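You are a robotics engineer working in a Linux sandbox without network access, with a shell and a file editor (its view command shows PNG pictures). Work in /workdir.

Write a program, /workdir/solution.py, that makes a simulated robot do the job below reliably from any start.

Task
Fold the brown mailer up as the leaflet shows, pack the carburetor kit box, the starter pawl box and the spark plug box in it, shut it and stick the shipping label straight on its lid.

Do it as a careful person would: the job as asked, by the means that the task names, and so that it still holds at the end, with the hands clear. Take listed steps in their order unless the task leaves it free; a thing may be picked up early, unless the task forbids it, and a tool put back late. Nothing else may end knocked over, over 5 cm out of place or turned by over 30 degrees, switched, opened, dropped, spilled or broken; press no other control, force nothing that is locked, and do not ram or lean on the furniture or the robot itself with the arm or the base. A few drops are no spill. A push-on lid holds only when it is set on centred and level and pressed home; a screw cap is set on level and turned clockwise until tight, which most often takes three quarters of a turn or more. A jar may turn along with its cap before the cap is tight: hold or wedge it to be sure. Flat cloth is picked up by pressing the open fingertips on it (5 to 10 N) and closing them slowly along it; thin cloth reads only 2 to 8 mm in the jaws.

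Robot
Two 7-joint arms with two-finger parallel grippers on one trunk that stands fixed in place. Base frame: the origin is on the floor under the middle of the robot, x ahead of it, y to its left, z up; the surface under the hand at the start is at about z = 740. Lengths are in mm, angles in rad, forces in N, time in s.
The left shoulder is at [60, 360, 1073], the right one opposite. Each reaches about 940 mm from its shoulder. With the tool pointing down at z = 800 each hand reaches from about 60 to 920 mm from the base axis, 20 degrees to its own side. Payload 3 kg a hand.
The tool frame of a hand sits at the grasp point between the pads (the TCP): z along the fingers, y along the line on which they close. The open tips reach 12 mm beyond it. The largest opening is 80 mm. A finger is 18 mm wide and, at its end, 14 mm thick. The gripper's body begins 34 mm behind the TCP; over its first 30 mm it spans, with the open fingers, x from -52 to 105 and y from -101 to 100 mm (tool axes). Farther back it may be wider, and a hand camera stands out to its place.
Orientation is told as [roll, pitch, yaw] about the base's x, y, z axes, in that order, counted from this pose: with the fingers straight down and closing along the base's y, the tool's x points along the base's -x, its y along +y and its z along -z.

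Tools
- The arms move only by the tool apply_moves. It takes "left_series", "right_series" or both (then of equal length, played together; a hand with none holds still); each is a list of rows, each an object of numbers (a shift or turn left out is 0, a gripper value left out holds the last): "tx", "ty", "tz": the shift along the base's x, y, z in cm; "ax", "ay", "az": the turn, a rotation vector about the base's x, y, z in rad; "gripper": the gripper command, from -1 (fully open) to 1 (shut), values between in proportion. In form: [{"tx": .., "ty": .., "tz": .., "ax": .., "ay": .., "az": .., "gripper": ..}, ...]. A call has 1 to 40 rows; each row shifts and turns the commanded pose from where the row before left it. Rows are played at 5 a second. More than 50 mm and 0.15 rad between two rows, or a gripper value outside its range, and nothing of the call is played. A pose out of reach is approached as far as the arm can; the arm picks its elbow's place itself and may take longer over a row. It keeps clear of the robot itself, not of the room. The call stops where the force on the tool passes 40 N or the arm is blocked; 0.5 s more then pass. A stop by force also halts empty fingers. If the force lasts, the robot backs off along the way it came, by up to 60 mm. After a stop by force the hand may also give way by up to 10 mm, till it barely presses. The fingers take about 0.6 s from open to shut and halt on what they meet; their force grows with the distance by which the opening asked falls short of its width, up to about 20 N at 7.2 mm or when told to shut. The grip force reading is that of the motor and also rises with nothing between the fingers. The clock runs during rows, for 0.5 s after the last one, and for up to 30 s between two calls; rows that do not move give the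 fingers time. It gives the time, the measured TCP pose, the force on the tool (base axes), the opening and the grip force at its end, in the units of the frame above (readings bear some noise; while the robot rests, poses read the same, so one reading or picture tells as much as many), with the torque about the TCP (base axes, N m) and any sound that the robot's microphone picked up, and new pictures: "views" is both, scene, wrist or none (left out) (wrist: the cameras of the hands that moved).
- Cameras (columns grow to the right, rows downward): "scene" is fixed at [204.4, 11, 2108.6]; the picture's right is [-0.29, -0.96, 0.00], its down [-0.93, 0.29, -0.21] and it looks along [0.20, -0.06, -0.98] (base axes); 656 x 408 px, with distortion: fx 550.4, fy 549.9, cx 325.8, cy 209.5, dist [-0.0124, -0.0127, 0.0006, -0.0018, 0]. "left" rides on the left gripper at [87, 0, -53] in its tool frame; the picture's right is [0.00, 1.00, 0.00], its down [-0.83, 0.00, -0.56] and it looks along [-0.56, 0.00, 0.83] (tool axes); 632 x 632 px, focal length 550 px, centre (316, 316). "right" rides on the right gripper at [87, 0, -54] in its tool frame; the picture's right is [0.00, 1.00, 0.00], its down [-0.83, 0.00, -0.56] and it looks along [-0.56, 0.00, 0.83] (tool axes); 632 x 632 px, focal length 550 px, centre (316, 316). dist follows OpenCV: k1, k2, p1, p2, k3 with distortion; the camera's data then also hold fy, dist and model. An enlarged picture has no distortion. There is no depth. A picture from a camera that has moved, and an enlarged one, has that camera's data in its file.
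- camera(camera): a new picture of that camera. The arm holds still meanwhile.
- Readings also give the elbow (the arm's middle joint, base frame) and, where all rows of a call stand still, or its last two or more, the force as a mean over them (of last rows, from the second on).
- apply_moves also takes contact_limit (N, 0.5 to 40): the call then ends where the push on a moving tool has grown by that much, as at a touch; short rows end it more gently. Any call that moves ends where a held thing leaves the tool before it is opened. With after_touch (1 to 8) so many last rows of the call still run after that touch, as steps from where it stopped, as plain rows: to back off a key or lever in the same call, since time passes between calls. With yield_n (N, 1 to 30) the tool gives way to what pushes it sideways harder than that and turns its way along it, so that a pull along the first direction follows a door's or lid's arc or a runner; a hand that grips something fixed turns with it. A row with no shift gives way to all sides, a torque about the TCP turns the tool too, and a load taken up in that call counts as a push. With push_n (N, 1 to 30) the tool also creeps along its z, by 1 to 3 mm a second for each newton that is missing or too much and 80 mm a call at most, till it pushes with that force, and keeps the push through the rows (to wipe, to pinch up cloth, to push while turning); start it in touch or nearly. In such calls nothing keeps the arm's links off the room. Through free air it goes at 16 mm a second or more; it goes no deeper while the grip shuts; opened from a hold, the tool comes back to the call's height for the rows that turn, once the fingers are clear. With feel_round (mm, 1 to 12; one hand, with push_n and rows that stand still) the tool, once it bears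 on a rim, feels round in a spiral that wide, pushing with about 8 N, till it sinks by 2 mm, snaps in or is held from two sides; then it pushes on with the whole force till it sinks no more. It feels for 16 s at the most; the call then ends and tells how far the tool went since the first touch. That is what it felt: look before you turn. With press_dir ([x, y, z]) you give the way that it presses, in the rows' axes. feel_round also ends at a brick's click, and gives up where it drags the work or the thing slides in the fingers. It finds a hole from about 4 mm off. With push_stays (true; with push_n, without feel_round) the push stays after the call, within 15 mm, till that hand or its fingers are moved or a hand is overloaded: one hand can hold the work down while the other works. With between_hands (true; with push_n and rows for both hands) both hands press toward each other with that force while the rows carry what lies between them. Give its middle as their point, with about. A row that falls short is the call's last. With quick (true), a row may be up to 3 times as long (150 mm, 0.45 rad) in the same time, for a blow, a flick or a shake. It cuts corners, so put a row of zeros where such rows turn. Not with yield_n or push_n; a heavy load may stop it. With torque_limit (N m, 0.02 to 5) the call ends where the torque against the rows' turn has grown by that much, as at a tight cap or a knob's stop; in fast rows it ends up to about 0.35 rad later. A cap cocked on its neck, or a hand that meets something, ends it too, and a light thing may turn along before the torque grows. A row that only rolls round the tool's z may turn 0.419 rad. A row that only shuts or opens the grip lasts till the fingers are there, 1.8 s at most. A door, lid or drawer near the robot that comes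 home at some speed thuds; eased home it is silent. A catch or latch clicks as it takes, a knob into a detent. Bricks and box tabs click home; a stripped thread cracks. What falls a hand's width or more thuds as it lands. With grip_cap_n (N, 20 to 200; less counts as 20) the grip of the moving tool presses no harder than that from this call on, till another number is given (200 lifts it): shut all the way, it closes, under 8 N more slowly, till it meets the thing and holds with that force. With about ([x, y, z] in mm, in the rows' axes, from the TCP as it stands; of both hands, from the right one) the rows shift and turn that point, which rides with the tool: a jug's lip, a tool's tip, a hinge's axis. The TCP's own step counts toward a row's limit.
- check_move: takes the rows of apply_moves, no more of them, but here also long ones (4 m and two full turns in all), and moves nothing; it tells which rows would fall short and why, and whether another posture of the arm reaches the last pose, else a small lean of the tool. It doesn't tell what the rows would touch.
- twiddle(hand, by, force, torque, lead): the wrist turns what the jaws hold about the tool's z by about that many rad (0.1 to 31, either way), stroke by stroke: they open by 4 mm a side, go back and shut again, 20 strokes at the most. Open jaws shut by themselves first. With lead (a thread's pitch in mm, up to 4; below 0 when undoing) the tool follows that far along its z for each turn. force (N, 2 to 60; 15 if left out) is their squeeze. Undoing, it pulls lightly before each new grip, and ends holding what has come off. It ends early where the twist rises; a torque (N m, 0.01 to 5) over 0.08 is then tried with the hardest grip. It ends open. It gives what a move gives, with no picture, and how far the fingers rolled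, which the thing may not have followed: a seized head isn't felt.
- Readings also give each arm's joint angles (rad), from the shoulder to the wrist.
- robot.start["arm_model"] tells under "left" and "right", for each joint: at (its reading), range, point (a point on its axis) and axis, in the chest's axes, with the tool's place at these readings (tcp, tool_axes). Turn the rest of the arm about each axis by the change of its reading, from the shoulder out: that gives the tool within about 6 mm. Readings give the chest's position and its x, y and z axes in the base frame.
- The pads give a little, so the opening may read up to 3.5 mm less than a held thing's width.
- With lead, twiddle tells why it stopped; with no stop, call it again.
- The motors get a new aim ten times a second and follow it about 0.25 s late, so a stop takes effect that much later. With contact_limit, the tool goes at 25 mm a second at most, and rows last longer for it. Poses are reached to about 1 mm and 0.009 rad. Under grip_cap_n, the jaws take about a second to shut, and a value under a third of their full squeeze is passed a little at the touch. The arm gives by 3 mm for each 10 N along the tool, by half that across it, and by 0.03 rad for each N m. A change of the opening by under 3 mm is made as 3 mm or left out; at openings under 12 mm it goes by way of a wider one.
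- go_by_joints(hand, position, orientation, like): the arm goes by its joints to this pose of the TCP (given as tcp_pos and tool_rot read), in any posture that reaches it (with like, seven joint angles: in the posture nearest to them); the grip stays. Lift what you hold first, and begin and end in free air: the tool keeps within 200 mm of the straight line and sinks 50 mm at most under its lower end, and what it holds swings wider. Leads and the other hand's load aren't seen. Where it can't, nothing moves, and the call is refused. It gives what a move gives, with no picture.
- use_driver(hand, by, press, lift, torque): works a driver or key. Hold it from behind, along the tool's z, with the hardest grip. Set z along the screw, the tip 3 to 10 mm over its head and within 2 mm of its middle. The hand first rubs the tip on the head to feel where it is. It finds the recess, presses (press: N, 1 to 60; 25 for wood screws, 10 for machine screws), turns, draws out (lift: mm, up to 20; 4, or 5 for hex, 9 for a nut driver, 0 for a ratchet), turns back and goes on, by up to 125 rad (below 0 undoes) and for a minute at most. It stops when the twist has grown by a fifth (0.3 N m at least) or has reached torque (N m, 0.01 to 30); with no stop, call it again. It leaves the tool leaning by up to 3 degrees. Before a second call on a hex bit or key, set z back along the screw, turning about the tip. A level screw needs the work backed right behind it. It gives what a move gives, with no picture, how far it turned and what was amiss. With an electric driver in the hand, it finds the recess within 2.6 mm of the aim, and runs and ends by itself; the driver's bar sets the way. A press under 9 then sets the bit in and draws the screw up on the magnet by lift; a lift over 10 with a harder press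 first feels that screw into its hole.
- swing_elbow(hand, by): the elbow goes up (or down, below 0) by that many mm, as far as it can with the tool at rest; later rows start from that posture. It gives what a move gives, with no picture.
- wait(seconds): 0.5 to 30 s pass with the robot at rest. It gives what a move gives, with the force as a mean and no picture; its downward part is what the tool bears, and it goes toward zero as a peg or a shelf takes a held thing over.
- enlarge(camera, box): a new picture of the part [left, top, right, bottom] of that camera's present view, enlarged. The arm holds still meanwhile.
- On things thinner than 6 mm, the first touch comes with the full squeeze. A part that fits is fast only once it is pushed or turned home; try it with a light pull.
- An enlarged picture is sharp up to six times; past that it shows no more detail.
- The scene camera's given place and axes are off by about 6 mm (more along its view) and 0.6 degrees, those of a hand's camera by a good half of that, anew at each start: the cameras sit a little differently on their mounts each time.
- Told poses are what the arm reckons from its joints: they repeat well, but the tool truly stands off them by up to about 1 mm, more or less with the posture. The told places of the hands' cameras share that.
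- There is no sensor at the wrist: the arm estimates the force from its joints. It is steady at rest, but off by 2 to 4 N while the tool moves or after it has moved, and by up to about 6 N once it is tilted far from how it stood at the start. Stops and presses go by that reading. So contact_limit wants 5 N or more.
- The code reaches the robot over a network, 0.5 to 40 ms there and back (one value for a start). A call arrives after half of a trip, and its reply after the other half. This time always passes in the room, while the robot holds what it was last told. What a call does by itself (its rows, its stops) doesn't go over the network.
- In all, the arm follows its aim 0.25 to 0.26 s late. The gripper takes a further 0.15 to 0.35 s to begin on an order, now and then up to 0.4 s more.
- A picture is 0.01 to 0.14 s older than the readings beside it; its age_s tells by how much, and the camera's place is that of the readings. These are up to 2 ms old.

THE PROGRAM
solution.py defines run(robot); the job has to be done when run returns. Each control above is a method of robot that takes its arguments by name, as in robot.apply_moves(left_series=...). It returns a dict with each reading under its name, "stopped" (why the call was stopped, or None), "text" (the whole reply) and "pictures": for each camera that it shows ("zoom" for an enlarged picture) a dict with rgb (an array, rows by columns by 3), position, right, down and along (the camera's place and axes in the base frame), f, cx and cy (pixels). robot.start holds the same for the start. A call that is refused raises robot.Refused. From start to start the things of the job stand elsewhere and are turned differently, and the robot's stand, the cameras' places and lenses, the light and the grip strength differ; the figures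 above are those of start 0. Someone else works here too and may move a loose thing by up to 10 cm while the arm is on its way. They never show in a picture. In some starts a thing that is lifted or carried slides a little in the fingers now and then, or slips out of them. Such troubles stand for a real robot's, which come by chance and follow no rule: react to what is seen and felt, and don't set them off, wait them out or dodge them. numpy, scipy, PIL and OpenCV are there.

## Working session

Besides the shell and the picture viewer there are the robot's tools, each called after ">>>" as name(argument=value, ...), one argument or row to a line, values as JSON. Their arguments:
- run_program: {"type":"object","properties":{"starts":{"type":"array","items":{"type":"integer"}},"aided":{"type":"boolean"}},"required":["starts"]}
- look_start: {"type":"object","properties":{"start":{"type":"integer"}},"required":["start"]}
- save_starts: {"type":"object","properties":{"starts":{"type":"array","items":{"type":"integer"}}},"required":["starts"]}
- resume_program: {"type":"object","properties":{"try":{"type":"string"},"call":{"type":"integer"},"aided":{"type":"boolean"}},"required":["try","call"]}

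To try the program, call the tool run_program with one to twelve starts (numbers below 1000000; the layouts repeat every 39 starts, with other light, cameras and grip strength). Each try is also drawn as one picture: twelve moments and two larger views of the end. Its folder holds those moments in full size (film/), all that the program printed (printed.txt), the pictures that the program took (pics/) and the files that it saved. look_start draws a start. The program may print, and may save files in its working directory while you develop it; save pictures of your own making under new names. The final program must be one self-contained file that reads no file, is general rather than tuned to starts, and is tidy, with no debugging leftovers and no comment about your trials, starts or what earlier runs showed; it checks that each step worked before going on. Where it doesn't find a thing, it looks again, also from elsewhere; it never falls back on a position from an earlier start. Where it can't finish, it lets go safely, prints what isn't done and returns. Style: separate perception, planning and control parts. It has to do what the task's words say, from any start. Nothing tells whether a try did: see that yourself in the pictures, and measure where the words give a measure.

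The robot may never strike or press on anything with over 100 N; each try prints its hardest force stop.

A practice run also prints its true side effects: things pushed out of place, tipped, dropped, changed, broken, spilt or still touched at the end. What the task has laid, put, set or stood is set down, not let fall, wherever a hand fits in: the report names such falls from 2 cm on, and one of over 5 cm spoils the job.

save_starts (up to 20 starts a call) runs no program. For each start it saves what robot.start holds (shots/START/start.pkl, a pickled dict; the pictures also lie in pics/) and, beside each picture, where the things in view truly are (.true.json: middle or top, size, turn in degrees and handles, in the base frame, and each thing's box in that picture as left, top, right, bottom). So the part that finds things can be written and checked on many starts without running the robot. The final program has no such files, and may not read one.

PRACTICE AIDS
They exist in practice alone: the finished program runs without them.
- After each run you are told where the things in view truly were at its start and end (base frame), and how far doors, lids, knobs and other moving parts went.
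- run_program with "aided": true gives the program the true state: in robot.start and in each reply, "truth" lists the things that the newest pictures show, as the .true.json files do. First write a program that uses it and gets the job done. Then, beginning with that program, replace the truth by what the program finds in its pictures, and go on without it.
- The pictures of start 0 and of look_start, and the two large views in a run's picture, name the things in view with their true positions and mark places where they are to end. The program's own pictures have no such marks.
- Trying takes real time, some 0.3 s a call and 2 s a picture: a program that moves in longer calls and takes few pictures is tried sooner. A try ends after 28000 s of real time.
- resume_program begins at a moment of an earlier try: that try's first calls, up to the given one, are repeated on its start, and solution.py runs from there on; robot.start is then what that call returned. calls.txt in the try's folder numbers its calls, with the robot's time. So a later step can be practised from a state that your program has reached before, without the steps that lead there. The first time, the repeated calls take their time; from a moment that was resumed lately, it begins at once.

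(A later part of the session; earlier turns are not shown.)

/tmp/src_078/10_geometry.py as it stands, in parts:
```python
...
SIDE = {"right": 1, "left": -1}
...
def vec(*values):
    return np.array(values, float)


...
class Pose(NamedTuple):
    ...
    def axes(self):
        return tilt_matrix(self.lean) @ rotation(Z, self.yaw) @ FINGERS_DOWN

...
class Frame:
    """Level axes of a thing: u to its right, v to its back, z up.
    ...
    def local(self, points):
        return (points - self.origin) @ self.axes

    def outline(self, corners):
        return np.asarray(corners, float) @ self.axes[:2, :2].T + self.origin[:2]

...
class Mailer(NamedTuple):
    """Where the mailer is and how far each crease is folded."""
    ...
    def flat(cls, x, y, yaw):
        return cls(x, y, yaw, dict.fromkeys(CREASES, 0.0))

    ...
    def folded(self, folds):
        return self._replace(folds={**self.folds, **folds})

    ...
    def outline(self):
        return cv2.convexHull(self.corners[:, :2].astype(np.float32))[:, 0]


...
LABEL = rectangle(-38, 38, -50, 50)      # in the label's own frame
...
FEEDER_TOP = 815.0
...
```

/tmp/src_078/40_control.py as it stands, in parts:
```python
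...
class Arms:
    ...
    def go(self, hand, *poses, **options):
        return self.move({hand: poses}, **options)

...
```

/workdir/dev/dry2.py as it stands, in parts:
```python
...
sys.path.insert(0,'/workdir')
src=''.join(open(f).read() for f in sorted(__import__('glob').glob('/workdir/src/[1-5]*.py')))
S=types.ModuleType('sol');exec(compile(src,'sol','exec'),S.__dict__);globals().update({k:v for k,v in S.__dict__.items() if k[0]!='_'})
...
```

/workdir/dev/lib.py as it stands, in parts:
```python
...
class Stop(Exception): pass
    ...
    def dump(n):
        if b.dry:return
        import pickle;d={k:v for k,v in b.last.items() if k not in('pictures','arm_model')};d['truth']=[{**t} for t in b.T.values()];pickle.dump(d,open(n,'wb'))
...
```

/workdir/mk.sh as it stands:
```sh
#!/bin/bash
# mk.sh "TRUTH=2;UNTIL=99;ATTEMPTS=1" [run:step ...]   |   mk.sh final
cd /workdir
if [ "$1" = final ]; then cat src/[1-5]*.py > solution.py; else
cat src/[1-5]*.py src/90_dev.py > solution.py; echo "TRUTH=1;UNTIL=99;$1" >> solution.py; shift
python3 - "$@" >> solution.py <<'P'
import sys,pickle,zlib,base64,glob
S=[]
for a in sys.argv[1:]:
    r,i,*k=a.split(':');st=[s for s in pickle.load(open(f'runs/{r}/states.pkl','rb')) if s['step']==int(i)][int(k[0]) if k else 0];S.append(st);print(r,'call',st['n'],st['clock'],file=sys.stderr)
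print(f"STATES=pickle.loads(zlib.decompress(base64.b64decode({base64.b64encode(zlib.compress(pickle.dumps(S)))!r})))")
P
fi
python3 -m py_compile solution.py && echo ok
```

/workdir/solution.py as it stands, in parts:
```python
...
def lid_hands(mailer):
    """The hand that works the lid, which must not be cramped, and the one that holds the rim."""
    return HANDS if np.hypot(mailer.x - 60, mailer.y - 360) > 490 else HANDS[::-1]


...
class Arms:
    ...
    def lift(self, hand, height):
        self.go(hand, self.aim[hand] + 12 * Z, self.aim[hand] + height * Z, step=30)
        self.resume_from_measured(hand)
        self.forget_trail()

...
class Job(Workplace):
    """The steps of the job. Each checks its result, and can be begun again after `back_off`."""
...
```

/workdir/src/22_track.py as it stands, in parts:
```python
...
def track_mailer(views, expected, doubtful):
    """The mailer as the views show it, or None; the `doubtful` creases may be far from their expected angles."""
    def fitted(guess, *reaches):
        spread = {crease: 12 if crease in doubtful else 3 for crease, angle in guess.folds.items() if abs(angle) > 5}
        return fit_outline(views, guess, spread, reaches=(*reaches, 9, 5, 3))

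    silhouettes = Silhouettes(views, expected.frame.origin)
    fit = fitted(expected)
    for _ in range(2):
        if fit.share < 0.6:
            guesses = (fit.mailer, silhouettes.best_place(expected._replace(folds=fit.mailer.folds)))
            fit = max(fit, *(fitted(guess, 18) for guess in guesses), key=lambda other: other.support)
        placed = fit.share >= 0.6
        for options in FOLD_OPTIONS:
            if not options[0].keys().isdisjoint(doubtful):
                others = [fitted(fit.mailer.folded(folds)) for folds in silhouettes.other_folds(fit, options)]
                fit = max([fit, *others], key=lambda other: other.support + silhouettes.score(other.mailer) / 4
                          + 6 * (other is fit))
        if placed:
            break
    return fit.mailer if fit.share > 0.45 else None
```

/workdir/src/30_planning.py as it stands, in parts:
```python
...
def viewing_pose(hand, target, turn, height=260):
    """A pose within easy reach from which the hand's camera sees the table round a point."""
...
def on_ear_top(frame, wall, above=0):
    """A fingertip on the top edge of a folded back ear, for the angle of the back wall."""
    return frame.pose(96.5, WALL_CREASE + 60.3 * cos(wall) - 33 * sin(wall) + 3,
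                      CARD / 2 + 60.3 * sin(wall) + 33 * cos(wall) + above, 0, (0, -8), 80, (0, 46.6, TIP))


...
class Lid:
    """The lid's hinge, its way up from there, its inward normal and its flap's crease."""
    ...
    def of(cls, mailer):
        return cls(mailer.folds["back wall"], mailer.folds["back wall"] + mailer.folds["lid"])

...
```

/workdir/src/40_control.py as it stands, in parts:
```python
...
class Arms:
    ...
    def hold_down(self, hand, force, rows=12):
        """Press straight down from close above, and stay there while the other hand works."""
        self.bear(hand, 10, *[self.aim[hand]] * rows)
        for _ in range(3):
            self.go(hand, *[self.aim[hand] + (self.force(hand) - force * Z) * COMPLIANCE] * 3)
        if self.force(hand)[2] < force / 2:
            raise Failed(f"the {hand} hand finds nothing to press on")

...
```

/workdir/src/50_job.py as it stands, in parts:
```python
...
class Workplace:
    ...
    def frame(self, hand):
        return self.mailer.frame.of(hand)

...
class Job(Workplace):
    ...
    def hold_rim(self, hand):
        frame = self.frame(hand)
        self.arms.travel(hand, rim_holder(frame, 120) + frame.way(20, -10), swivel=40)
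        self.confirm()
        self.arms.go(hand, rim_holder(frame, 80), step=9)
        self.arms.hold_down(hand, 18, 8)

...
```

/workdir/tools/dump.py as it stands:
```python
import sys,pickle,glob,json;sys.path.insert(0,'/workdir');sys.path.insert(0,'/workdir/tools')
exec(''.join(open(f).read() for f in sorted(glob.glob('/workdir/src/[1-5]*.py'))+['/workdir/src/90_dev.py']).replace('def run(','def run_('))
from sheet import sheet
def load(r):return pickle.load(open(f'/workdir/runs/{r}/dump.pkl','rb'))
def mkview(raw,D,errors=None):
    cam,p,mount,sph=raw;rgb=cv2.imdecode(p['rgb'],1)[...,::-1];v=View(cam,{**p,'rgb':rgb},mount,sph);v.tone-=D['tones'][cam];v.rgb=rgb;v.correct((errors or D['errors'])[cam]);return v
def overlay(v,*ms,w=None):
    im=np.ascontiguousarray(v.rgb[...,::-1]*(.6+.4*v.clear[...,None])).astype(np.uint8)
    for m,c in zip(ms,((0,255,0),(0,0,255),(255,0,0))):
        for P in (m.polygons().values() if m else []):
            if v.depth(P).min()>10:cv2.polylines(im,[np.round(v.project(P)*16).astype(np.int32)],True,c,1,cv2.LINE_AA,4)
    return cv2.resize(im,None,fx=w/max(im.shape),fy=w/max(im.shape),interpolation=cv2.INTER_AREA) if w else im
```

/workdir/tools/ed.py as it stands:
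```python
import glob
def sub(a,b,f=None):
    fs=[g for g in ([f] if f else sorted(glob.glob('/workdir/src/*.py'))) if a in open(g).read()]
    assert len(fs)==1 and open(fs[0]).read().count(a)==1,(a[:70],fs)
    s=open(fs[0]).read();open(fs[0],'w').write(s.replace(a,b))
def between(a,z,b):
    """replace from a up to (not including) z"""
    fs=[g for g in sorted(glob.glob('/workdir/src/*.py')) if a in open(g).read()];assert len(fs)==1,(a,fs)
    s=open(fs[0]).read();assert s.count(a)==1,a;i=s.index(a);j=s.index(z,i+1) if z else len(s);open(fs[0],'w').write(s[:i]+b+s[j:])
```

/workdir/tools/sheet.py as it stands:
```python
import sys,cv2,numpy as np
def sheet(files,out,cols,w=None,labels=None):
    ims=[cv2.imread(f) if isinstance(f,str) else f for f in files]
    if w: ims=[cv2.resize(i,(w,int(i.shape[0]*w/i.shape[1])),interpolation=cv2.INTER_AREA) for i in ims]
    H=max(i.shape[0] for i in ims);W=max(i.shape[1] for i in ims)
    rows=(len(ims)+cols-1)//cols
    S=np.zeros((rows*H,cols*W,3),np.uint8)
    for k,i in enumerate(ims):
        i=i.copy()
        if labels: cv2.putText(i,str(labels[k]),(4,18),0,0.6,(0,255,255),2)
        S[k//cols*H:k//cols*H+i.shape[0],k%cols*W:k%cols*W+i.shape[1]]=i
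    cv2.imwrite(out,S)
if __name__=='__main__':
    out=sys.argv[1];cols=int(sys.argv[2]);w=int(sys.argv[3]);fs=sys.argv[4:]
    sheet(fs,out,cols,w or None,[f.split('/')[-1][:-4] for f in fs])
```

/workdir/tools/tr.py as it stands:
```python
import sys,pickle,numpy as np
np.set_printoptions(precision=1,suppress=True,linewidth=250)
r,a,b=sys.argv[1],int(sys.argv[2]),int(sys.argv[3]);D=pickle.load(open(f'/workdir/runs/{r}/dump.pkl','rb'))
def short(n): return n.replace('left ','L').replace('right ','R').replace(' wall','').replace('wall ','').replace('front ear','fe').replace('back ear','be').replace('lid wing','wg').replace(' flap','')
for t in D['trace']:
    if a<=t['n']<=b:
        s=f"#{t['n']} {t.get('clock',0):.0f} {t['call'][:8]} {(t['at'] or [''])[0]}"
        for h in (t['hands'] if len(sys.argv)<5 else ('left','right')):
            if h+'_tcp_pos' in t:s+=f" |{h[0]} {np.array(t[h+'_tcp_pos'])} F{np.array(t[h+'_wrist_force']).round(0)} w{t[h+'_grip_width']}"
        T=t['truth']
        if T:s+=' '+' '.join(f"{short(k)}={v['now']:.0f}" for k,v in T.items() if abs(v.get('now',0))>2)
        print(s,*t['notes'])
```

```bash
cd /workdir; sed 's#/workdir/src/#/tmp/src_078/#' dev/dry2.py > /tmp/dry_old.py; OMP_NUM_THREADS=1 python3 /tmp/dry_old.py 21,9,12,14,0,36,32,38,5,26 18 19 | cut -c1-220 | grep -E "^18"; echo; OMP_NUM_THREADS=1 python3 dev/dry2.py 21,9,12,14,0,36,32,38,5,26 18 19 | cut -c1-220 | grep -E "^18";  OMP_NUM_THREADS=1 python3 dev/dry2.py 9 18 19 -v -x | cut -c1-220 | head -20
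```

```text
18.show_label:661<lay_label:675T | r cramp -46@14,-36@9(x8)
18.take_label:644<lay_label:674T | r cramp -55@32,-40@12(x7) ; r j6 4@14
18.take_label:648<lay_label:674 | r cramp -67@32,-51@36(x7)
18.take_label:649<lay_label:674 | r cramp -47@32,-32@36(x7)
18.take_label:650<lay_label:674 | r cramp -46@32,-30@36(x7)
18.take_label:652<lay_label:674 | r cramp -48@32,-32@36(x7)
18.lay_label:680<stick_label:708 | l blk/hand 11@26,11@32(x3)
18.show_label:663<lay_label:675T | l blk/hand 13@26

18.take_label:641<lay_label:682T | r j2neg -30@9,-30@21(x3)
18.take_label:650<lay_label:682 | r j2neg -22@12,-21@21(x3)
18.take_label:650<lay_label:682T | r j2neg -18@12,-17@21(x3) ; r body/feeder -15@9 ; r f-/table -7@9 ; r cramp -55@32,-40@12(x7) ; r reach -3@12
18.take_label:654<lay_label:682 | r cramp -67@32,-51@36(x7)
18.take_label:655<lay_label:682 | r cramp -47@32,-32@36(x7)
18.take_label:656<lay_label:682 | r cramp -46@32,-30@36(x7)
18.take_label:658<lay_label:682 | r cramp -48@32,-32@36(x7)
18.show_label:668<lay_label:683T | r cramp -11@32,0@12(x4)
18.lay_label:688<stick_label:716 | l blk/hand 11@26,11@32(x3)
18.show_label:671<lay_label:683T | l blk/hand 13@26
18.take_label:641<lay_label:682
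18.take_label:641<lay_label:682T r [ 487. -296.  932.] q[-1.83  0.3   1.93  2.6  -0.38  0.68 -1.16] e-442 sw16
18.take_label:641<lay_label:682T r [ 489. -310.  937.] q[-1.   -0.28  1.16  2.59  0.36  0.71 -1.71] e-272 sw-15
18.take_label:641<lay_label:682T r [ 491. -325.  942.] q[-1.02 -0.3   1.15  2.59  0.29  0.71 -1.67] e-267 sw-16
18.take_label:641<lay_label:682T r [ 494. -353.  952.] q[-0.95 -0.27  1.04  2.58  0.02  0.72 -1.51] e-282 sw-14
18.take_label:641<lay_label:682T r [ 499. -397.  967.] q[-0.49 -0.16  0.52  2.54 -0.47  0.81 -1.2 ] e-333 sw-5
18.take_label:641<lay_label:682T r [ 504. -440.  982.] q[ 0.03 -0.13 -0.02  2.5  -0.79  0.94 -1.03] e-361 sw0
18.take_label:650<lay_label:682
18.take_label:650<lay_label:682 r [ 504. -440. 1022.] q[ 0.04 -0.2  -0.02  2.47 -0.74  1.03 -1.11] e-361 sw0
18.take_label:650<lay_label:682T r [ 459. -513. 1032.] q[-2.48  1.28  1.82  2.82 -1.76  0.71 -0.82] e-606 sw72
18.take_label:650<lay_label:682T r [ 459. -513.  942.] q[-2.39  1.32  1.5   2.81 -2.15  0.7  -0.69] e-631 sw76
18.take_label:654<lay_label:682 r [ 442. -511.  819.] q[-2.31  1.43  1.09  2.73 -2.62  0.66 -0.6 ] e-644 sw81
18.take_label:655<lay_label:682 r [ 464. -514.  819.] q[-2.25  1.47  1.12  2.68 -2.59  0.69 -0.6 ] e-655 sw82
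18.take_label:656<lay_label:682 r [ 458. -513.  829.] q[-2.27  1.44  1.14  2.7  -2.57  0.69 -0.6 ] e-651 sw82
18.take_label:658<lay_label:682 r [ 490. -517.  954.] q[-2.28  1.36  1.53  2.73 -2.11  0.75 -0.69] e-649 sw78
18.show_label:668<lay_label:683T r [ 565. -354.  949.] q[-1.7   1.14  1.58  2.61 -2.18  0.88 -0.17] e-656 sw65
18.show_label:668<lay_label:683T r [ 490. -202.  946.] q[-1.42  0.9   1.73  2.74 -2.08  1.    0.24] e-586 sw51
18.show_label:668<lay_label:683T r [416. -50. 942.] q[-0.88  0.67  1.72  2.64 -1.84  1.11  0.54] e-453 sw38
18.show_label:671<lay_label:683
18.show_label:671<lay_label:683T l [504.  93. 958.] q[-0.85  0.58  1.43  2.21 -0.56  1.   -1.4 ] e443 sw34
```

```bash
cd /workdir; python3 - <<'P'
import sys;sys.path.insert(0,'tools')
from ed import *
between('''    wanted = -SIDE[hand] * pose.p[1]''','''def standby_pose''','''    outward = np.clip(-SIDE[hand] * pose.p[1], -40, max(440, abs(target[1]) + 10))
    return pose._replace(p=vec(np.clip(pose.p[0], np.interp(outward, (200, 440), (420, 500)), 700),
                               -SIDE[hand] * outward, pose.p[2]))


''')
P
python3 - <<'P'
import sys;sys.path.insert(0,'/workdir/tools')
from dump import *
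for s in (5,6,9,12,14,21,22,26,38,35):
    T={}
    for f in glob.glob(f'shots/{s}/pics/*.true.json'):
        for t in json.load(open(f))['things']:T[t['name']]=t
    t=T.get('shipping label')
    fr=Frame(t['centre'][:2],t['yaw'],height=FEEDER_TOP)
    pose=viewing_pose('right',fr.origin[:2],90,230)
    cam=pose.p+pose.axes@vec(87,0,-54);ax=np.array([(0,1,0),(-.83,0,-.56),(-.56,0,.83)])@pose.axes.T
    pts=np.c_[fr.outline(LABEL),[FEEDER_TOP]*4];l=(pts-cam)@ax.T;px=316+550*l[:,:2]/l[:,2:]
    print(s,np.round(t['centre']),round(t['yaw']),pose.p,px.min(0),px.max(0))
P
OMP_NUM_THREADS=1 python3 dev/dry2.py 21,9,12,14,0,36,32,38,5,26 18 19 | cut -c1-220 | grep -E "^18";  OMP_NUM_THREADS=1 python3 dev/dry2.py 21 18 19 -v -x | cut -c1-220 | head -20
```

```text
5 [ 519. -459.  815.] -116 [ 519.  -469.   982.2] [177.6  76.6] [462.6 322.5]
6 [ 572. -432.  815.] -82 [ 572.  -442.   982.2] [179.5 108.4] [434.2 302.7]
9 [ 504. -519.  815.] -97 [ 504.  -529.   982.2] [199.3 110.5] [451.5 301.3]
12 [ 482. -497.  815.] -120 [ 500.  -507.   982.2] [215.5  71.3] [505.2 325.6]
14 [ 474. -442.  815.] -66 [ 500.  -452.   982.2] [231.9  79.5] [510.8 320.8]
21 [ 496. -531.  815.] -56 [ 500.  -541.   982.2] [179.2  66.8] [468.9 328.2]
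22 [ 544. -431.  815.] -115 [ 544.  -441.   982.2] [178.4  78. ] [462.5 321.6]
26 [ 663. -467.  815.] -68 [ 663.  -477.   982.2] [170.3  82.6] [450.8 318.9]
38 [ 591. -481.  815.] -76 [ 591.  -491.   982.2] [174.3  96.5] [442.1 310.4]
35 [ 783. -345.  815.] -95 [ 700.  -440.   982.2] [ 44.  299.5] [254.4 426.7]
18.take_label:650<lay_label:682T | r cramp -55@32,-40@12(x7) ; r j6 4@14
18.take_label:654<lay_label:682 | r cramp -67@32,-51@36(x7)
18.take_label:655<lay_label:682 | r cramp -47@32,-32@36(x7)
18.take_label:656<lay_label:682 | r cramp -46@32,-30@36(x7)
18.take_label:658<lay_label:682 | r cramp -48@32,-32@36(x7)
18.show_label:668<lay_label:683T | r cramp -11@32,0@12(x4)
18.lay_label:688<stick_label:716 | l blk/hand 11@26,11@32(x3)
18.show_label:671<lay_label:683T | l blk/hand 13@26
18.take_label:641<lay_label:682
18.take_label:641<lay_label:682T r [ 492. -403.  953.] q[-1.86  0.79  1.75  2.51 -0.88  1.02 -1.05] e-588 sw46
18.take_label:641<lay_label:682T r [ 500. -541.  982.] q[-2.03  0.76  1.72  2.36 -0.86  1.11 -1.34] e-583 sw45
18.take_label:650<lay_label:682
18.take_label:650<lay_label:682T r [ 479. -549.  962.] q[-2.36  0.57  1.77  2.62 -0.39  0.52 -2.13] e-527 sw32
18.take_label:650<lay_label:682T r [ 459. -556.  942.] q[-2.4   0.69  1.68  2.74  0.26  0.29 -3.16] e-552 sw40
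18.take_label:654<lay_label:682 r [ 444. -566.  819.] q[-2.03  0.86  1.17  2.7   0.21  0.06 -3.39] e-627 sw47
18.take_label:655<lay_label:682 r [ 463. -554.  819.] q[-1.96  0.87  1.17  2.68  0.23  0.02 -3.37] e-632 sw47
18.take_label:656<lay_label:682 r [ 457. -557.  829.] q[-2.    0.85  1.2   2.69  0.23  0.05 -3.36] e-625 sw46
18.take_label:658<lay_label:682 r [ 485. -539.  954.] q[-2.31  0.67  1.7   2.72  0.3   0.26 -3.12] e-554 sw38
18.show_label:668<lay_label:683T r [ 485. -539.  954.] q[-2.3   0.79  1.61  2.72 -0.09  0.25 -2.83] e-580 sw45
18.show_label:668<lay_label:683T r [ 515. -453.  952.] q[-2.04  0.78  1.41  2.7  -1.12  0.04 -1.74] e-603 sw44
18.show_label:668<lay_label:683T r [ 545. -368.  949.] q[-1.72  0.7   1.38  2.51 -1.99  0.09 -0.56] e-585 sw39
18.show_label:668<lay_label:683T r [ 503. -252.  947.] q[-1.66  0.64  1.66  2.67 -2.18  0.4   0.05] e-549 sw37
18.show_label:668<lay_label:683T r [ 466. -151.  944.] q[-1.37  0.66  1.77  2.72 -2.03  0.76  0.3 ] e-522 sw37
18.show_label:668<lay_label:683T r [429. -50. 942.] q[-0.88  0.67  1.69  2.61 -1.85  1.09  0.53] e-452 sw38
18.show_label:671<lay_label:683
18.show_label:671<lay_label:683T l [510.  93. 958.] q[-0.83  0.59  1.41  2.19 -0.56  1.01 -1.4 ] e443 sw34
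18.show_label:671<lay_label:683T l [531.  21. 975.] q[-0.49  0.67  1.24  1.91 -0.52  1.18 -1.77] e393 sw37
18.show_label:671<lay_label:683T l [551. -50. 992.] q[-0.15  0.77  1.06  1.56 -0.47  1.37 -2.17] e325 sw38
```

```bash
cd /workdir; ./mk.sh "TRUTH=0;UNTIL=99;ATTEMPTS=3" 078_start87:17 && cat >> solution.py <<'P'
_old=Job.shut_lid
def _new(self):
    if not hasattr(self,'did'):
        self.did=1;self.arms.lift(lid_hands(self.mailer)[1],30);self.arms.lift(lid_hands(self.mailer)[1],60)
    _old(self)
Job.shut_lid=_new
P
```

```text
ok
078_start87 call 487 767.9
```

>>> resume_program(
  try="078_start87",
  call=487,
  aided=true,
)

```text
start 87: the program ran to its end; ended at 881 s after 85 calls; force stops 0; side effects: none; picture: runs/082_start87/film.png
truly, at the start (base frame, mm): brown mailer middle [519.0, -101.0, 741.0], turned -123.0 degrees; carburetor kit box middle [599.0, 283.0, 748.0], turned 43.0 degrees; brown mailer inside top [522.0, -104.0, 743.0], turned -123.0 degrees; starter pawl box middle [711.0, 253.0, 748.0], turned 40.0 degrees; spark plug box middle [621.0, 164.0, 751.0], turned -99.0 degrees; shipping label middle [504.0, -519.0, 815.0], turned -97.0 degrees; brown mailer right back ear middle [529.0, -255.0, 742.0], turned to 0.0 degrees (shut 90.0, open 0.0); brown mailer left inner wall middle [629.0, 68.0, 742.0], turned to 0.0 degrees (shut 90.0, open 0.0); brown mailer right outer wall middle [447.0, -211.0, 741.0], turned to 0.0 degrees (shut 90.0, open 0.0); brown mailer right wall top middle [428.0, -241.0, 741.0], turned to 0.0 degrees (shut 90.0, open 0.0); brown mailer right inner wall middle [408.0, -271.0, 742.0], turned to 0.0 degrees (shut 90.0, open 0.0); brown mailer left wall top middle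 [610.0, 38.0, 742.0], turned to 0.0 degrees (shut 90.0, open 0.0); brown mailer right lid wing middle [615.0, -297.0, 741.0], turned to 0.0 degrees (shut 90.0, open 0.0); brown mailer left front ear middle [508.0, 52.0, 741.0], turned to 0.0 degrees (shut 90.0, open 0.0); brown mailer left outer wall middle [590.0, 8.0, 742.0], turned to 0.0 degrees (shut 90.0, open 0.0); brown mailer back wall middle [598.0, -153.0, 741.0], turned to -0.0 degrees (shut 90.0, open 0.0)
truly, at the end (base frame, mm): brown mailer middle [419.0, -25.0, 741.0], turned -85.0 degrees; shipping label middle [419.0, -44.0, 806.0], turned -85.0 degrees; brown mailer right wall top middle [427.0, -120.0, 807.0], turned to 88.3 degrees (shut 90.0, open 0.0); brown mailer left wall top middle [411.0, 70.0, 807.0], turned to 84.3 degrees (shut 90.0, open 0.0); brown mailer right outer wall middle [427.0, -124.0, 774.0], turned to 89.6 degrees (shut 90.0, open 0.0); brown mailer right lid wing middle [427.0, -112.0, 780.0], turned to 89.1 degrees (shut 90.0, open 0.0); brown mailer left outer wall middle [411.0, 73.0, 774.0], turned to 89.6 degrees (shut 90.0, open 0.0); brown mailer right inner wall middle [427.0, -116.0, 775.0], turned to 91.1 degrees (shut 90.0, open 0.0); brown mailer left lid wing middle [412.0, 62.0, 780.0], turned to 89.1 degrees (shut 90.0, open 0.0); brown mailer left inner wall middle [411.0, 66.0, 775.0], turned to 95.0 degrees (shut 90.0, open 0.0); brown mailer right front ear middle [393.0, -123.0, 773.0], turned to 89.5 degrees (shut 90.0, open 0.0); brown mailer left front ear middle [377.0, 67.0, 773.0], turned to 89.5 degrees (shut 90.0, open 0.0); brown mailer lid middle [420.0, -25.0, 804.0], turned to 91.3 degrees (shut 90.0, open 0.0); brown mailer back wall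 middle [480.0, -20.0, 774.0], turned to 90.9 degrees (shut 90.0, open 0.0); label feeder middle [537.0, -523.0, 777.0], turned -97.0 degrees; brown mailer tuck flap middle [360.0, -30.0, 773.0], turned to 88.3 degrees (shut 90.0, open 0.0)
truly, parts that move: brown mailer right back ear turns from 90 (shut) to 0 (open) degrees: 0 at the start, 0 to 89.6 on the way, 89.6 at the end; brown mailer left inner wall turns from 90 (shut) to 0 (open) degrees: 0 at the start, 0 to 95 on the way, 95 at the end; brown mailer right outer wall turns from 90 (shut) to 0 (open) degrees: 0 at the start, 0 to 89.8 on the way, 89.6 at the end; brown mailer right wall top turns from 90 (shut) to 0 (open) degrees: 0 at the start, 0 to 88.3 on the way, 88.3 at the end; brown mailer right inner wall turns from 90 (shut) to 0 (open) degrees: 0 at the start, 0 to 91.1 on the way, 91.1 at the end; brown mailer left wall top turns from 90 (shut) to 0 (open) degrees: 0 at the start, 0 to 84.3 on the way, 84.3 at the end; brown mailer right lid wing turns from 90 (shut) to 0 (open) degrees: 0 at the start, 0 to 89.1 on the way, 89.1 at the end; brown mailer left front ear turns from 90 (shut) to 0 (open) degrees: 0 at the start, 0 to 89.5 on the way, 89.5 at the end
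undone [] 880s
```

```bash
cd /workdir; python3 tools/tr.py 082_start87 488 530 b | cut -c1-200; sed -n '/--- 18/,$p' runs/082_start87/log.txt | cut -c1-200;  python3 tools/tr.py 082_start87 550 565 b | cut -c1-200
```

```text
#488 0 camera  Rtop=88 Router=90 Rinner=91 tuck=62 Rbe=90 Rwg=86 front=90 Lwg=86 lid=-28 back=91
#489 768 apply_mo _new:2539 |l [498.8   3.4 983.2] F[ 1. -1. -1.] w35.7 |r [ 404.1 -141.4  837.9] F[ 1. -2.  0.] w39.9 Rtop=88 tuck=62 Router=90 Rinner=91 Rbe=90 Rwg=86 Lwg=86 lid=-28 front=90 back=91
#490 769 apply_mo _new:2539 |l [499.1   3.5 983.5] F[-0. -1.  0.] w35.7 |r [ 404.4 -141.   898. ] F[ 0. -2.  0.] w39.9 tuck=62 Rtop=88 Rwg=86 Lwg=86 Router=90 Rinner=91 lid=-28 Rbe=90 front=90 back=91
#491 770 go_by_jo hold_rim:2282 |l [498.9   3.5 983.5] F[-0. -1.  1.] w35.7 |r [ 393.  -158.7  864.3] F[ 3. -2.  2.] w39.9 tuck=62 Rtop=88 Router=90 Rinner=91 Rwg=86 Rbe=90 Lwg=86 lid=-28 front=90 bac
#492 0 enlarge confirm:1770 tuck=62 Rtop=88 Router=90 Rinner=91 Rwg=86 Rbe=90 Lwg=86 lid=-28 front=90 back=91
#493 0 camera confirm:1770 tuck=62 Rtop=88 Router=90 Rinner=91 Rwg=86 Rbe=90 Lwg=86 lid=-28 front=90 back=91
#494 0 camera confirm:1770 tuck=62 Rtop=88 Router=90 Rinner=91 Rwg=86 Rbe=90 Lwg=86 lid=-28 front=90 back=91
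#495 772 apply_mo hold_rim:2284 |l [498.6   3.5 983.6] F[-0. -0. -1.] w35.7 |r [ 403.2 -139.3  823.7] F[-0. -2.  1.] w39.9 Rtop=88 Router=90 Rinner=91 tuck=62 Rbe=90 Rwg=86 Lwg=86 front=90 lid=-28 bac
#496 774 apply_mo hold_rim:2285 |l [498.6   3.6 983.6] F[ 0. -0. -1.] w35.7 |r [ 403.1 -138.9  814.9] F[ 1. -2.  8.] w39.9 Rtop=88 Router=90 Rinner=91 tuck=62 Rbe=90 Rwg=86 front=90 Lwg=86 lid=-28 bac
#497 776 apply_mo hold_rim:2285 |l [498.4   3.4 983.8] F[ 0. -0. -1.] w35.7 |r [ 403.4 -139.3  814.4] F[-0. -1. 18.] w40.1 Rtop=88 Router=90 Rinner=91 tuck=62 Rbe=90 Rwg=86 front=90 Lwg=86 lid=-28 bac
#498 777 apply_mo hold_rim:2285 |l [498.4   3.4 983.8] F[ 0. -0. -1.] w35.7 |r [ 403.4 -139.3  814.4] F[-0. -1. 18.] w40.1 Rtop=88 Router=90 Rinner=91 tuck=62 Rbe=90 Rwg=86 front=90 Lwg=86 lid=-28 bac
#499 778 apply_mo hold_rim:2285 |l [498.4   3.3 983.8] F[ 0. -0. -1.] w35.7 |r [ 403.2 -139.6  814.1] F[-0. -0. 16.] w39.9 Rtop=88 Router=90 Rinner=91 tuck=62 Rbe=90 Rwg=86 front=90 Lwg=86 lid=-28 bac
#500 779 apply_mo tuck_in:2306 |l [498.3   3.4 984. ] F[ 1. -1. -0.] w59.8 |r [ 403.2 -139.6  814.1] F[-0. -0. 16.] w39.9 Rtop=88 Router=90 Rinner=91 tuck=62 Rbe=90 Rwg=86 front=90 Lwg=86 lid=-28 back
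#501 782 go_by_jo tuck_in:2306 |l [592.9 -15.8 975. ] F[0. 0. 0.] w59.8 |r [ 403.3 -139.7  814. ] F[-1. -1. 16.] w39.9 Rtop=88 Router=90 Rinner=91 Rbe=90 tuck=62 Rwg=86 front=90 lid=-28 back=91 Lwg=86
#502 782 go_by_jo tuck_in:2306 |l [579.2 -15.7 954. ] F[ 0. -0. -1.] w59.8 |r [ 403.3 -139.8  813.9] F[-0. -2. 14.] w39.9 Rtop=88 Router=90 Rinner=91 tuck=62 Rbe=90 Rwg=86 lid=-28 front=90 Lwg=86 back
#503 786 apply_mo tuck_in:2309 |l [505.3 -15.  923. ] F[-0. -3.  6.] w37.4 |r [ 403.3 -139.9  813.9] F[-1. -2. 14.] w39.9 tuck=114 Rtop=88 Router=90 Rinner=91 lid=-11 Rbe=90 Rwg=86 Lwg=86 front=90 bac
#504 790 apply_mo tuck_in:2311 |l [392.6 -13.  835.7] F[-1. -2.  4.] w42.2 |r [ 403.4 -139.8  813.6] F[ 2. -1. 13.] w39.9 tuck=122 Rtop=88 Rwg=89 lid=66 Router=90 Rinner=91 front=90 Rbe=90 Lwg=89 Ltop
#505 793 apply_mo tuck_in:2315 |l [372.3 -13.2 827.7] F[ 2. -1. -0.] w55.9 |r [ 403.8 -140.1  813.3] F[ 1. -2. 10.] w39.9 Rtop=88 tuck=98 Rwg=89 Router=90 Rinner=91 lid=80 front=89 Rbe=90 Lwg=89 Ltop=
#506 794 apply_mo shut_lid:2327 |l [369.3 -12.9 825.1] F[ 0. -2.  3.] w55.6 |r [ 403.8 -140.   813.3] F[ 1. -3. 12.] w39.9 Rtop=88 Rwg=89 tuck=94 Router=90 Rinner=91 lid=85 front=89 Rbe=90 Lwg=89 Ltop
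#507 795 apply_mo shut_lid:2328 |l [369.2 -12.9 817.7] F[-2. -1.  3.] w55.2 |r [ 403.8 -140.   813.3] F[ 2. -2. 12.] w39.9 Rtop=88 tuck=89 front=89 Router=90 Rwg=89 Rinner=91 lid=91 Rbe=90 Lfe=90 Ltop
#508 796 apply_mo shut_lid:2329 |l [369.6 -12.9 892. ] F[-0.  0. -1.] w55.6 |r [ 403.8 -140.   813.3] F[ 2. -2. 12.] w39.9 Rtop=88 Router=90 Rwg=89 Rinner=91 Rbe=90 lid=91 tuck=89 front=89 Ltop=84 Lwg
#509 798 apply_mo shut_lid:2330 |l [369.9 -12.9 891.9] F[ 0.  0. -1.] w55.6 |r [ 403.4 -140.   890.1] F[ 0. -2.  0.] w39.9 Rtop=88 lid=91 Rwg=89 Router=90 tuck=89 front=89 Rinner=91 Ltop=84 Rbe=90 Lwg
#510 800 go_by_jo stand_by:1800 |l [418.5  97.4 908.9] F[ 1. -1. -0.] w55.6 |r [ 403.5 -139.9  890. ] F[ 1. -2.  0.] w39.9 Rtop=88 Ltop=84 Rwg=89 Router=90 Rinner=91 Rbe=90 Lwg=89 Louter=90 Linner=95 
#511 801 go_by_jo stand_by:1800 |l [473.8 223.3 927.1] F[ 1. -0. -0.] w55.6 |r [ 403.5 -139.6  890. ] F[ 1. -2.  0.] w39.9 Rtop=88 Rwg=89 Router=90 Rinner=91 Rbe=90 lid=91 tuck=89 front=89 back=91 Lto
#512 803 go_by_jo stand_by:1800 |l [473.5 222.4 926.9] F[-0. -0. -0.] w55.6 |r [ 485.6 -280.5  928. ] F[ 0. -3.  1.] w39.9 Ltop=84 Rtop=88 Lbe=90 Louter=90 Lwg=89 Linner=95 Rbe=90 Router=90 Rwg=89 Rin
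#513 0 enlarge look:1750 Ltop=84 Rtop=88 Lbe=90 Louter=90 Lwg=89 Linner=95 Rbe=90 Router=90 Rwg=89 Rinner=91
#514 0 camera look:1750 Ltop=84 Rtop=88 Lbe=90 Louter=90 Lwg=89 Linner=95 Router=90 Rwg=89 Rinner=91 Lfe=90
#515 0 camera look:1750 Ltop=84 Rtop=88 Louter=90 Lwg=89 Linner=95 Router=90 Rwg=89 Rinner=91 Rfe=90 Lfe=90
#516 805 apply_mo take_label:2340 |l [473.5 222.6 926.8] F[-0. -0. -0.] w55.6 |r [ 485.4 -280.   927.1] F[ 1. -2.  2.] w79.8 Ltop=84 Rtop=88 Louter=90 Lwg=89 Linner=95 Router=90 Rwg=89 Rinner=91 Rfe=9
#517 806 go_by_jo take_label:2340 |l [473.6 222.1 926.8] F[ 0. -0. -0.] w55.6 |r [ 495.9 -411.7  955.9] F[ 1. -2.  1.] w79.8 Ltop=84 Louter=90 Lwg=89 Linner=95 Lfe=90 lid=91 back=91 tuck=89 front=89
#518 808 go_by_jo take_label:2340 |l [473.6 222.2 926.9] F[ 1. -1. -1.] w55.6 |r [ 505.8 -528.6  982.1] F[ 1. -2.  0.] w79.8 Ltop=84 Louter=90 Lwg=89 Linner=95 Lfe=90 lid=91 back=91 tuck=89 front=89
#519 0 camera take_label:2341 Ltop=84 Louter=90 Lwg=89 Linner=95 Lfe=90 lid=91 back=91 tuck=89 front=89
#520 0 camera take_label:2342 Ltop=84 Louter=90 Lwg=89 Linner=95 Lfe=90 lid=91 back=91 tuck=89 front=89 Rtop=88 Rwg=89 Rinner=91 Router=90
#521 810 apply_mo take_label:2349 |l [473.5 222.6 926.8] F[ 1. -1.  0.] w55.6 |r [ 505.9 -528.4  982.5] F[ 1. -4.  1.] w23.5 Ltop=84 Louter=90 Lwg=89 Linner=95 Lfe=90 lid=91 back=91 tuck=89 front=89 R
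#522 811 go_by_jo take_label:2349 |l [473.5 222.4 926.9] F[ 1. -1. -0.] w55.6 |r [ 482.6 -519.4  961.8] F[-0. -4. -1.] w23.5 Ltop=84 Louter=90 Lwg=89 Linner=95 Lfe=90 lid=91 back=91 tuck=89 front=89 R
#523 813 go_by_jo take_label:2349 |l [473.5 222.5 926.9] F[ 1. -0. -1.] w55.6 |r [ 459.5 -511.   942.3] F[ 1. -3. -0.] w23.5 Ltop=84 Louter=90 Lwg=89 Linner=95 Lfe=90 lid=91 back=91 tuck=89 front=89 R
#524 0 camera take_label:2350 Ltop=84 Louter=90 Lwg=89 Linner=95 Lfe=90 lid=91 back=91 tuck=89 front=89 Rtop=88 Rwg=89 Rinner=91 Router=90
#525 816 apply_mo take_label:2353 |l [473.5 222.6 926.8] F[ 2. -1.  0.] w55.6 |r [ 442.2 -508.9  819. ] F[ 1. -4.  0.] w23.5 Ltop=84 Louter=90 Lwg=89 Linner=95 Lfe=90 lid=91 back=91 tuck=89 front=89 R
#526 817 apply_mo take_label:2354 |l [473.5 222.6 926.8] F[ 1. -2.  0.] w55.6 |r [ 464.2 -511.9  818.8] F[ 0. -3. -0.] w23.5 Ltop=84 Louter=90 Lwg=89 Linner=95 Lfe=90 lid=91 back=91 tuck=89 front=89 R
#527 819 apply_mo take_label:2355 |l [473.6 222.7 926.8] F[ 1. -2.  0.] w55.6 |r [ 460.  -511.2  832.6] F[10. -6. 10.] w3.4 Ltop=84 Louter=90 Lwg=89 Linner=95 Lfe=90 lid=91 back=91 tuck=89 front=89 Rt
#528 822 apply_mo take_label:2357 |l [473.5 222.5 926.9] F[ 1. -0.  0.] w55.6 |r [ 490.6 -514.8  953.4] F[ 2. -3. -1.] w0.2 Ltop=84 Louter=90 Lwg=89 Linner=95 Lfe=90 lid=91 back=91 tuck=89 front=89 Rt
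#529 0 camera take_label:2358 Ltop=84 Louter=90 Lwg=89 Linner=95 Lfe=90 lid=91 back=91 tuck=89 front=89 Rtop=88 Rwg=89 Rinner=91 Router=90
#530 824 go_by_jo show_label:2367 |l [473.5 223.  927. ] F[ 0. -0. -0.] w55.6 |r [ 566.2 -349.6  948.9] F[ 1. -3.  0.] w0.2 Ltop=84 Louter=90 Lwg=89 Linner=95 Lfe=90 lid=91 back=91 Rtop=88 tuck=89 fro
#515 803s --- 18 stick the label on the lid
#524 813s print take_label [1.05, 0.0, 1.0, 0.0] true [2.3 0.3 0. ] 0.5
#529 822s print take_label [0.1, -24.64, 3.64, 2.0] true [ 1.9 18.4 99. ] -0.5
#535 827s true 420.0 -25.0 -84.9 front=89 back=91 lid=91 tuck=89 Rfe=89 Rbe=90 Router=90 Rtop=88 Rinner=91 Rwg=89 Lfe=92 Lbe=88 Louter=90 Ltop=84 Linner=95 Lwg=89 | miss [-1.1  1.5 -0.1] {'tuck': 16, 
#539 833s print show_label [0.6, 1.5, 0.5, 0.0] true [ 2.5  1.9 -4.9] -0.2
#542 833s true 420.0 -25.0 -84.9 front=89 back=91 lid=91 tuck=89 Rfe=89 Rbe=90 Router=90 Rtop=88 Rinner=91 Rwg=89 Lfe=92 Lbe=88 Louter=90 Ltop=84 Linner=95 Lwg=89 | miss [-2.9  1.2  0.2] {'tuck': 16, 
#572 880s true 418.8 -25.0 -84.9 front=88 back=91 lid=91 tuck=88 Rfe=90 Rbe=90 Router=90 Rtop=88 Rinner=91 Rwg=89 Lfe=90 Lbe=88 Louter=90 Ltop=84 Linner=95 Lwg=89 | miss [-0.5  1.2 -0.3] {'tuck': 17, 
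#572 880s print <genexpr> [0.76, -0.5, -4.0, 0.0] true [ 0.2 -3.  -2. ] 0.2
#550 851 apply_mo lay_label:2390 |l [459.8 -39.9 822.8] F[-1.  2. 13.] w27.5 |r [321.9 -50.8 862.8] F[ 2. -2. -1.] w16.4 lid=91 back=91 Rtop=88 Rwg=89 Rinner=91 front=89 tuck=88 Router=90 Lwg=89 Ltop=
#551 852 apply_mo lay_label:2391 |l [459.8 -39.9 822.8] F[-1.  2. 14.] w27.5 |r [321.6 -50.7 974. ] F[ 1. -3. -1.] w16.4 lid=91 back=91 Rtop=88 Rwg=89 Rinner=91 Router=90 tuck=88 front=89 Lwg=89 Ltop=
#552 854 apply_mo lay_label:2392 |l [459.8 -39.9 822.8] F[-1.  2. 13.] w27.5 |r [321.7 -51.4 973.1] F[ 2. -1. -1.] w0.0 lid=91 back=91 Rtop=88 Rwg=89 Rinner=91 Router=90 tuck=88 front=89 Lwg=89 Ltop=8
#553 855 go_by_jo stand_by:1800 |l [459.9 -39.9 822.8] F[-1.  3. 13.] w27.5 |r [ 402.8 -163.5  950.4] F[ 0. -2. -0.] w0.0 lid=91 back=91 Rtop=88 Rwg=89 Rinner=91 Router=90 tuck=88 front=89 Lwg=89 Ltop
#554 857 go_by_jo stand_by:1800 |l [459.9 -39.9 822.8] F[-1.  2. 13.] w27.5 |r [ 484.9 -274.2  927.5] F[-0. -2.  0.] w0.0 lid=91 back=91 Rtop=88 Rwg=89 Rinner=91 Router=90 tuck=88 front=89 Lwg=89 Ltop
#555 858 apply_mo press_label:2401 |l [444.3 -41.6 822.5] F[ 3. -0.  5.] w27.3 |r [ 485.  -274.5  927.6] F[ 0. -3.  1.] w0.0 lid=91 back=91 Rtop=88 Rwg=89 Rinner=91 Router=90 tuck=89 front=89 Lwg=89 L
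#556 860 apply_mo press_label:2402 |l [444.1 -41.7 822.5] F[2. 0. 8.] w27.5 |r [ 484.9 -274.5  927.6] F[ 0. -2.  1.] w0.0 lid=91 back=91 Rtop=88 Rwg=89 Rinner=91 Router=90 tuck=89 front=89 Lwg=89 Ltop
#557 862 apply_mo press_label:2401 |l [428.6 -42.3 821.8] F[ 2. -0.  4.] w27.5 |r [ 485.  -274.5  927.6] F[ 0. -2.  1.] w0.0 lid=91 back=91 Rtop=88 Rwg=89 tuck=89 front=89 Rinner=91 Router=90 Lwg=89 L
#558 864 apply_mo press_label:2402 |l [428.5 -42.4 821.7] F[1. 3. 8.] w27.3 |r [ 484.9 -274.4  927.6] F[ 0. -3.  1.] w0.0 lid=91 back=91 Rtop=88 Rwg=89 tuck=89 front=89 Rinner=91 Router=90 Lwg=89 Ltop
#559 865 apply_mo press_label:2401 |l [412.6 -44.3 822.6] F[ 1. -0.  0.] w27.5 |r [ 484.9 -274.5  927.6] F[-0. -2.  0.] w0.0 lid=91 tuck=89 front=89 Rtop=88 Rwg=89 back=91 Rinner=91 Router=90 Lwg=89 L
#560 867 apply_mo press_label:2402 |l [412.7 -44.  821.2] F[-0.  2.  6.] w27.5 |r [ 484.9 -274.5  927.6] F[ 0. -3.  0.] w0.0 lid=91 tuck=88 front=89 Rtop=88 Rwg=89 back=91 Rinner=91 Router=90 Lwg=89 L
#561 868 apply_mo press_label:2401 |l [400.7 -45.3 821.7] F[-1. -1. -0.] w27.5 |r [ 485.1 -274.5  927.5] F[ 0. -3.  0.] w0.0 lid=91 tuck=88 front=89 Rtop=88 Rwg=89 Rinner=91 back=91 Router=90 Lwg=89 L
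#562 870 apply_mo press_label:2402 |l [401.1 -45.2 820.7] F[-2.  2.  8.] w27.5 |r [ 484.9 -274.4  927.6] F[ 0. -3.  0.] w0.0 lid=91 tuck=88 front=89 Rtop=88 Rwg=89 Rinner=91 back=91 Router=90 Lwg=89 L
#563 871 apply_mo press_label:2401 |l [390.1 -46.1 821.2] F[ 1.  0. -1.] w27.5 |r [ 485.1 -274.4  927.5] F[ 0. -2.  1.] w0.0 lid=91 tuck=88 front=89 Rtop=88 Rwg=89 Rinner=91 Router=90 back=91 Lwg=89 L
#564 873 apply_mo press_label:2402 |l [390.  -46.2 820.1] F[-1.  2.  6.] w27.9 |r [ 484.9 -274.5  927.6] F[ 0. -2.  1.] w0.0 lid=91 tuck=88 front=89 Rtop=88 Rwg=89 Rinner=91 Router=90 back=91 Lwg=89 L
#565 874 apply_mo press_label:2401 |l [379.9 -46.6 821.7] F[ 0.  0. -1.] w27.5 |r [ 485.  -274.4  927.6] F[ 0. -2.  1.] w0.0 lid=91 tuck=88 front=89 Rtop=88 Rwg=89 Rinner=91 Router=90 back=91 Lwg=89 L
```

```bash
cd /workdir; python3 - <<'P'
import pickle,numpy as np,glob
D=pickle.load(open('runs/082_start87/dump.pkl','rb'))
for t in D['trace']:
    if t['n']<514 and 'brown mailer' in t['truth']:
        m=t['truth']['brown mailer'];print(t['n'],t['at'][:1],m['centre'],m['yaw'])
for f in sorted(glob.glob('runs/07[78]*/dump.pkl')):
    D=pickle.load(open(f,'rb'));s=''
    for t in D['trace']:
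        if t['at'] and t['at'][0].startswith('tuck_in') and 'brown mailer' in t['truth'] and t['call']=='apply_moves':
            m=t['truth']['brown mailer'];o=[h for h in('left','right') if h not in t['hands']][0];s+=f" {m['centre'][0]:.0f},{m['yaw']:.0f}({t[o+'_wrist_force'][2]:.0f})"
    print(f[5:17],s)
P
```

```text
487 [] [429.0, -30.0, 741.0] -90.0
488 [] [429.0, -30.0, 741.0] -90.0
489 ['_new:2539'] [429.0, -30.0, 741.0] -90.0
490 ['_new:2539'] [429.0, -30.0, 741.0] -90.0
491 ['hold_rim:2282'] [429.0, -30.0, 741.0] -90.0
492 ['confirm:1770'] [429.0, -30.0, 741.0] -90.0
493 ['confirm:1770'] [429.0, -30.0, 741.0] -90.0
494 ['confirm:1770'] [429.0, -30.0, 741.0] -90.0
495 ['hold_rim:2284'] [429.0, -30.0, 741.0] -90.0
496 ['hold_rim:2285'] [429.0, -30.0, 741.0] -90.0
497 ['hold_rim:2285'] [429.0, -30.0, 741.0] -90.0
498 ['hold_rim:2285'] [429.0, -30.0, 741.0] -90.0
499 ['hold_rim:2285'] [429.0, -30.0, 741.0] -90.0
500 ['tuck_in:2306'] [429.0, -30.0, 741.0] -90.0
501 ['tuck_in:2306'] [429.0, -30.0, 741.0] -90.0
502 ['tuck_in:2306'] [429.0, -30.0, 741.0] -90.0
503 ['tuck_in:2309'] [429.0, -30.0, 741.0] -90.0
504 ['tuck_in:2311'] [427.0, -29.0, 741.0] -89.0
505 ['tuck_in:2315'] [420.0, -25.0, 742.0] -85.0
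506 ['shut_lid:2327'] [420.0, -25.0, 741.0] -85.0
507 ['shut_lid:2328'] [420.0, -25.0, 741.0] -85.0
508 ['shut_lid:2329'] [420.0, -25.0, 742.0] -85.0
509 ['shut_lid:2330'] [420.0, -25.0, 741.0] -85.0
510 ['stand_by:1800'] [420.0, -25.0, 741.0] -85.0
511 ['stand_by:1800'] [420.0, -25.0, 741.0] -85.0
512 ['stand_by:1800'] [420.0, -25.0, 741.0] -85.0
513 ['look:1750'] [420.0, -25.0, 741.0] -85.0
077_start39/  438,-91(17) 438,-91(19) 438,-91(18) 438,-91(18)
077_start40/  429,-92(18) 429,-92(18) 429,-92(18) 428,-91(18)
077_start44/  432,-92(19) 433,-92(1) 434,-92(2) 420,-91(2)
077_start48/ 
077_start49/  438,-90(18) 438,-90(16) 437,-89(16) 437,-89(18)
077_start50/  462,-90(17) 462,-90(17) 462,-90(17) 462,-90(17)
077_start55/  425,-91(17) 425,-91(18) 425,-91(16) 413,-86(9) 466,-92(19) 466,-92(16) 466,-92(17) 455,-86(1) 486,-91(18) 486,-91(19) 486,-91(18) 486,-91(18)
077_start60/ 
077_start67/ 
077_start70/ 
077_start76/  478,-91(18) 478,-91(18) 478,-91(18) 478,-91(18)
077_start77/ 
078_start104  466,-93(19) 466,-93(19) 466,-92(18) 465,-92(18)
078_start106  431,-90(18) 431,-90(18) 431,-90(18) 431,-90(18)
078_start109 
078_start114  440,-90(19) 440,-90(18) 439,-89(18) 436,-88(17)
078_start116  437,-91(18) 437,-91(17) 437,-91(18) 436,-91(2) 467,-92(18) 467,-93(17) 467,-93(17) 467,-93(17)
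078_start83/ 
078_start84/  430,-90(16) 430,-90(18) 430,-89(17) 429,-89(15)
078_start87/  429,-90(19) 429,-90(19) 428,-90(18) 427,-90(0) 457,-91(17) 457,-91(17) 457,-91(19) 457,-91(19)
078_start90/  445,-91(18) 445,-91(18) 445,-91(17) 445,-91(17)
078_start94/  426,-91(18) 426,-91(17) 426,-91(18) 426,-91(18)
078_start96/  428,-91(20) 428,-91(19) 424,-91(3) 429,-93(17) 429,-93(17) 430,-93(2) 457,-94(19) 458,-94(19) 458,-94(19) 457,-94(19)
078_start99/  450,-90(19) 450,-90(0) 454,-90(0) 441,-89(0)
```

```bash
cd /workdir; python3 - <<'P'
import sys;sys.path.insert(0,'tools')
from ed import *
sub("        for _ in range(3):\n            self.go(hand, *[self.aim[hand] + (self.force","        for _ in range(2):\n            self.go(hand, *[self.aim[hand] + (self.force")
sub("self.arms.hold_down(hand, 18, 8)","self.arms.hold_down(hand, 22, 8)")
P
python3 - <<'P'
import sys;sys.path.insert(0,'/workdir/tools')
from dump import *
# clearance of the ear-press hand from the lid
for wall in (70,75,80,85,90):
    for lid in (-22,-29):
        m=Mailer.flat(450,0,-90).folded({'back wall':wall,'lid':lid});fr=m.frame.of('right');p=on_ear_top(fr,wall)
        pts=np.array([(x,y,z) for x,y,z in itertools.product((-52,),(-17,17),(-84,-46))]+[(x,y,z) for x,y,z in itertools.product((-20,),(-102,0,102),(-108,-34))])@p.axes.T+p.p
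        L=Lid.of(m);loc=fr.local(pts);d=(loc-L.hinge)@L.inward;print(wall,lid,d.round(0).min(),loc[d.argmin()].round())
P
./mk.sh "TRUTH=0;UNTIL=99;ATTEMPTS=4"
```

```text
70 -22 38.0 [160.  98. 134.]
70 -29 45.0 [160.  98. 134.]
75 -22 31.0 [160.  92. 133.]
75 -29 38.0 [160.  92. 133.]
80 -22 24.0 [160.  86. 131.]
80 -29 31.0 [160.  86. 131.]
85 -22 17.0 [160.  80. 129.]
85 -29 24.0 [160.  80. 129.]
90 -22 10.0 [160.  75. 127.]
90 -29 18.0 [160.  75. 127.]
ok
```

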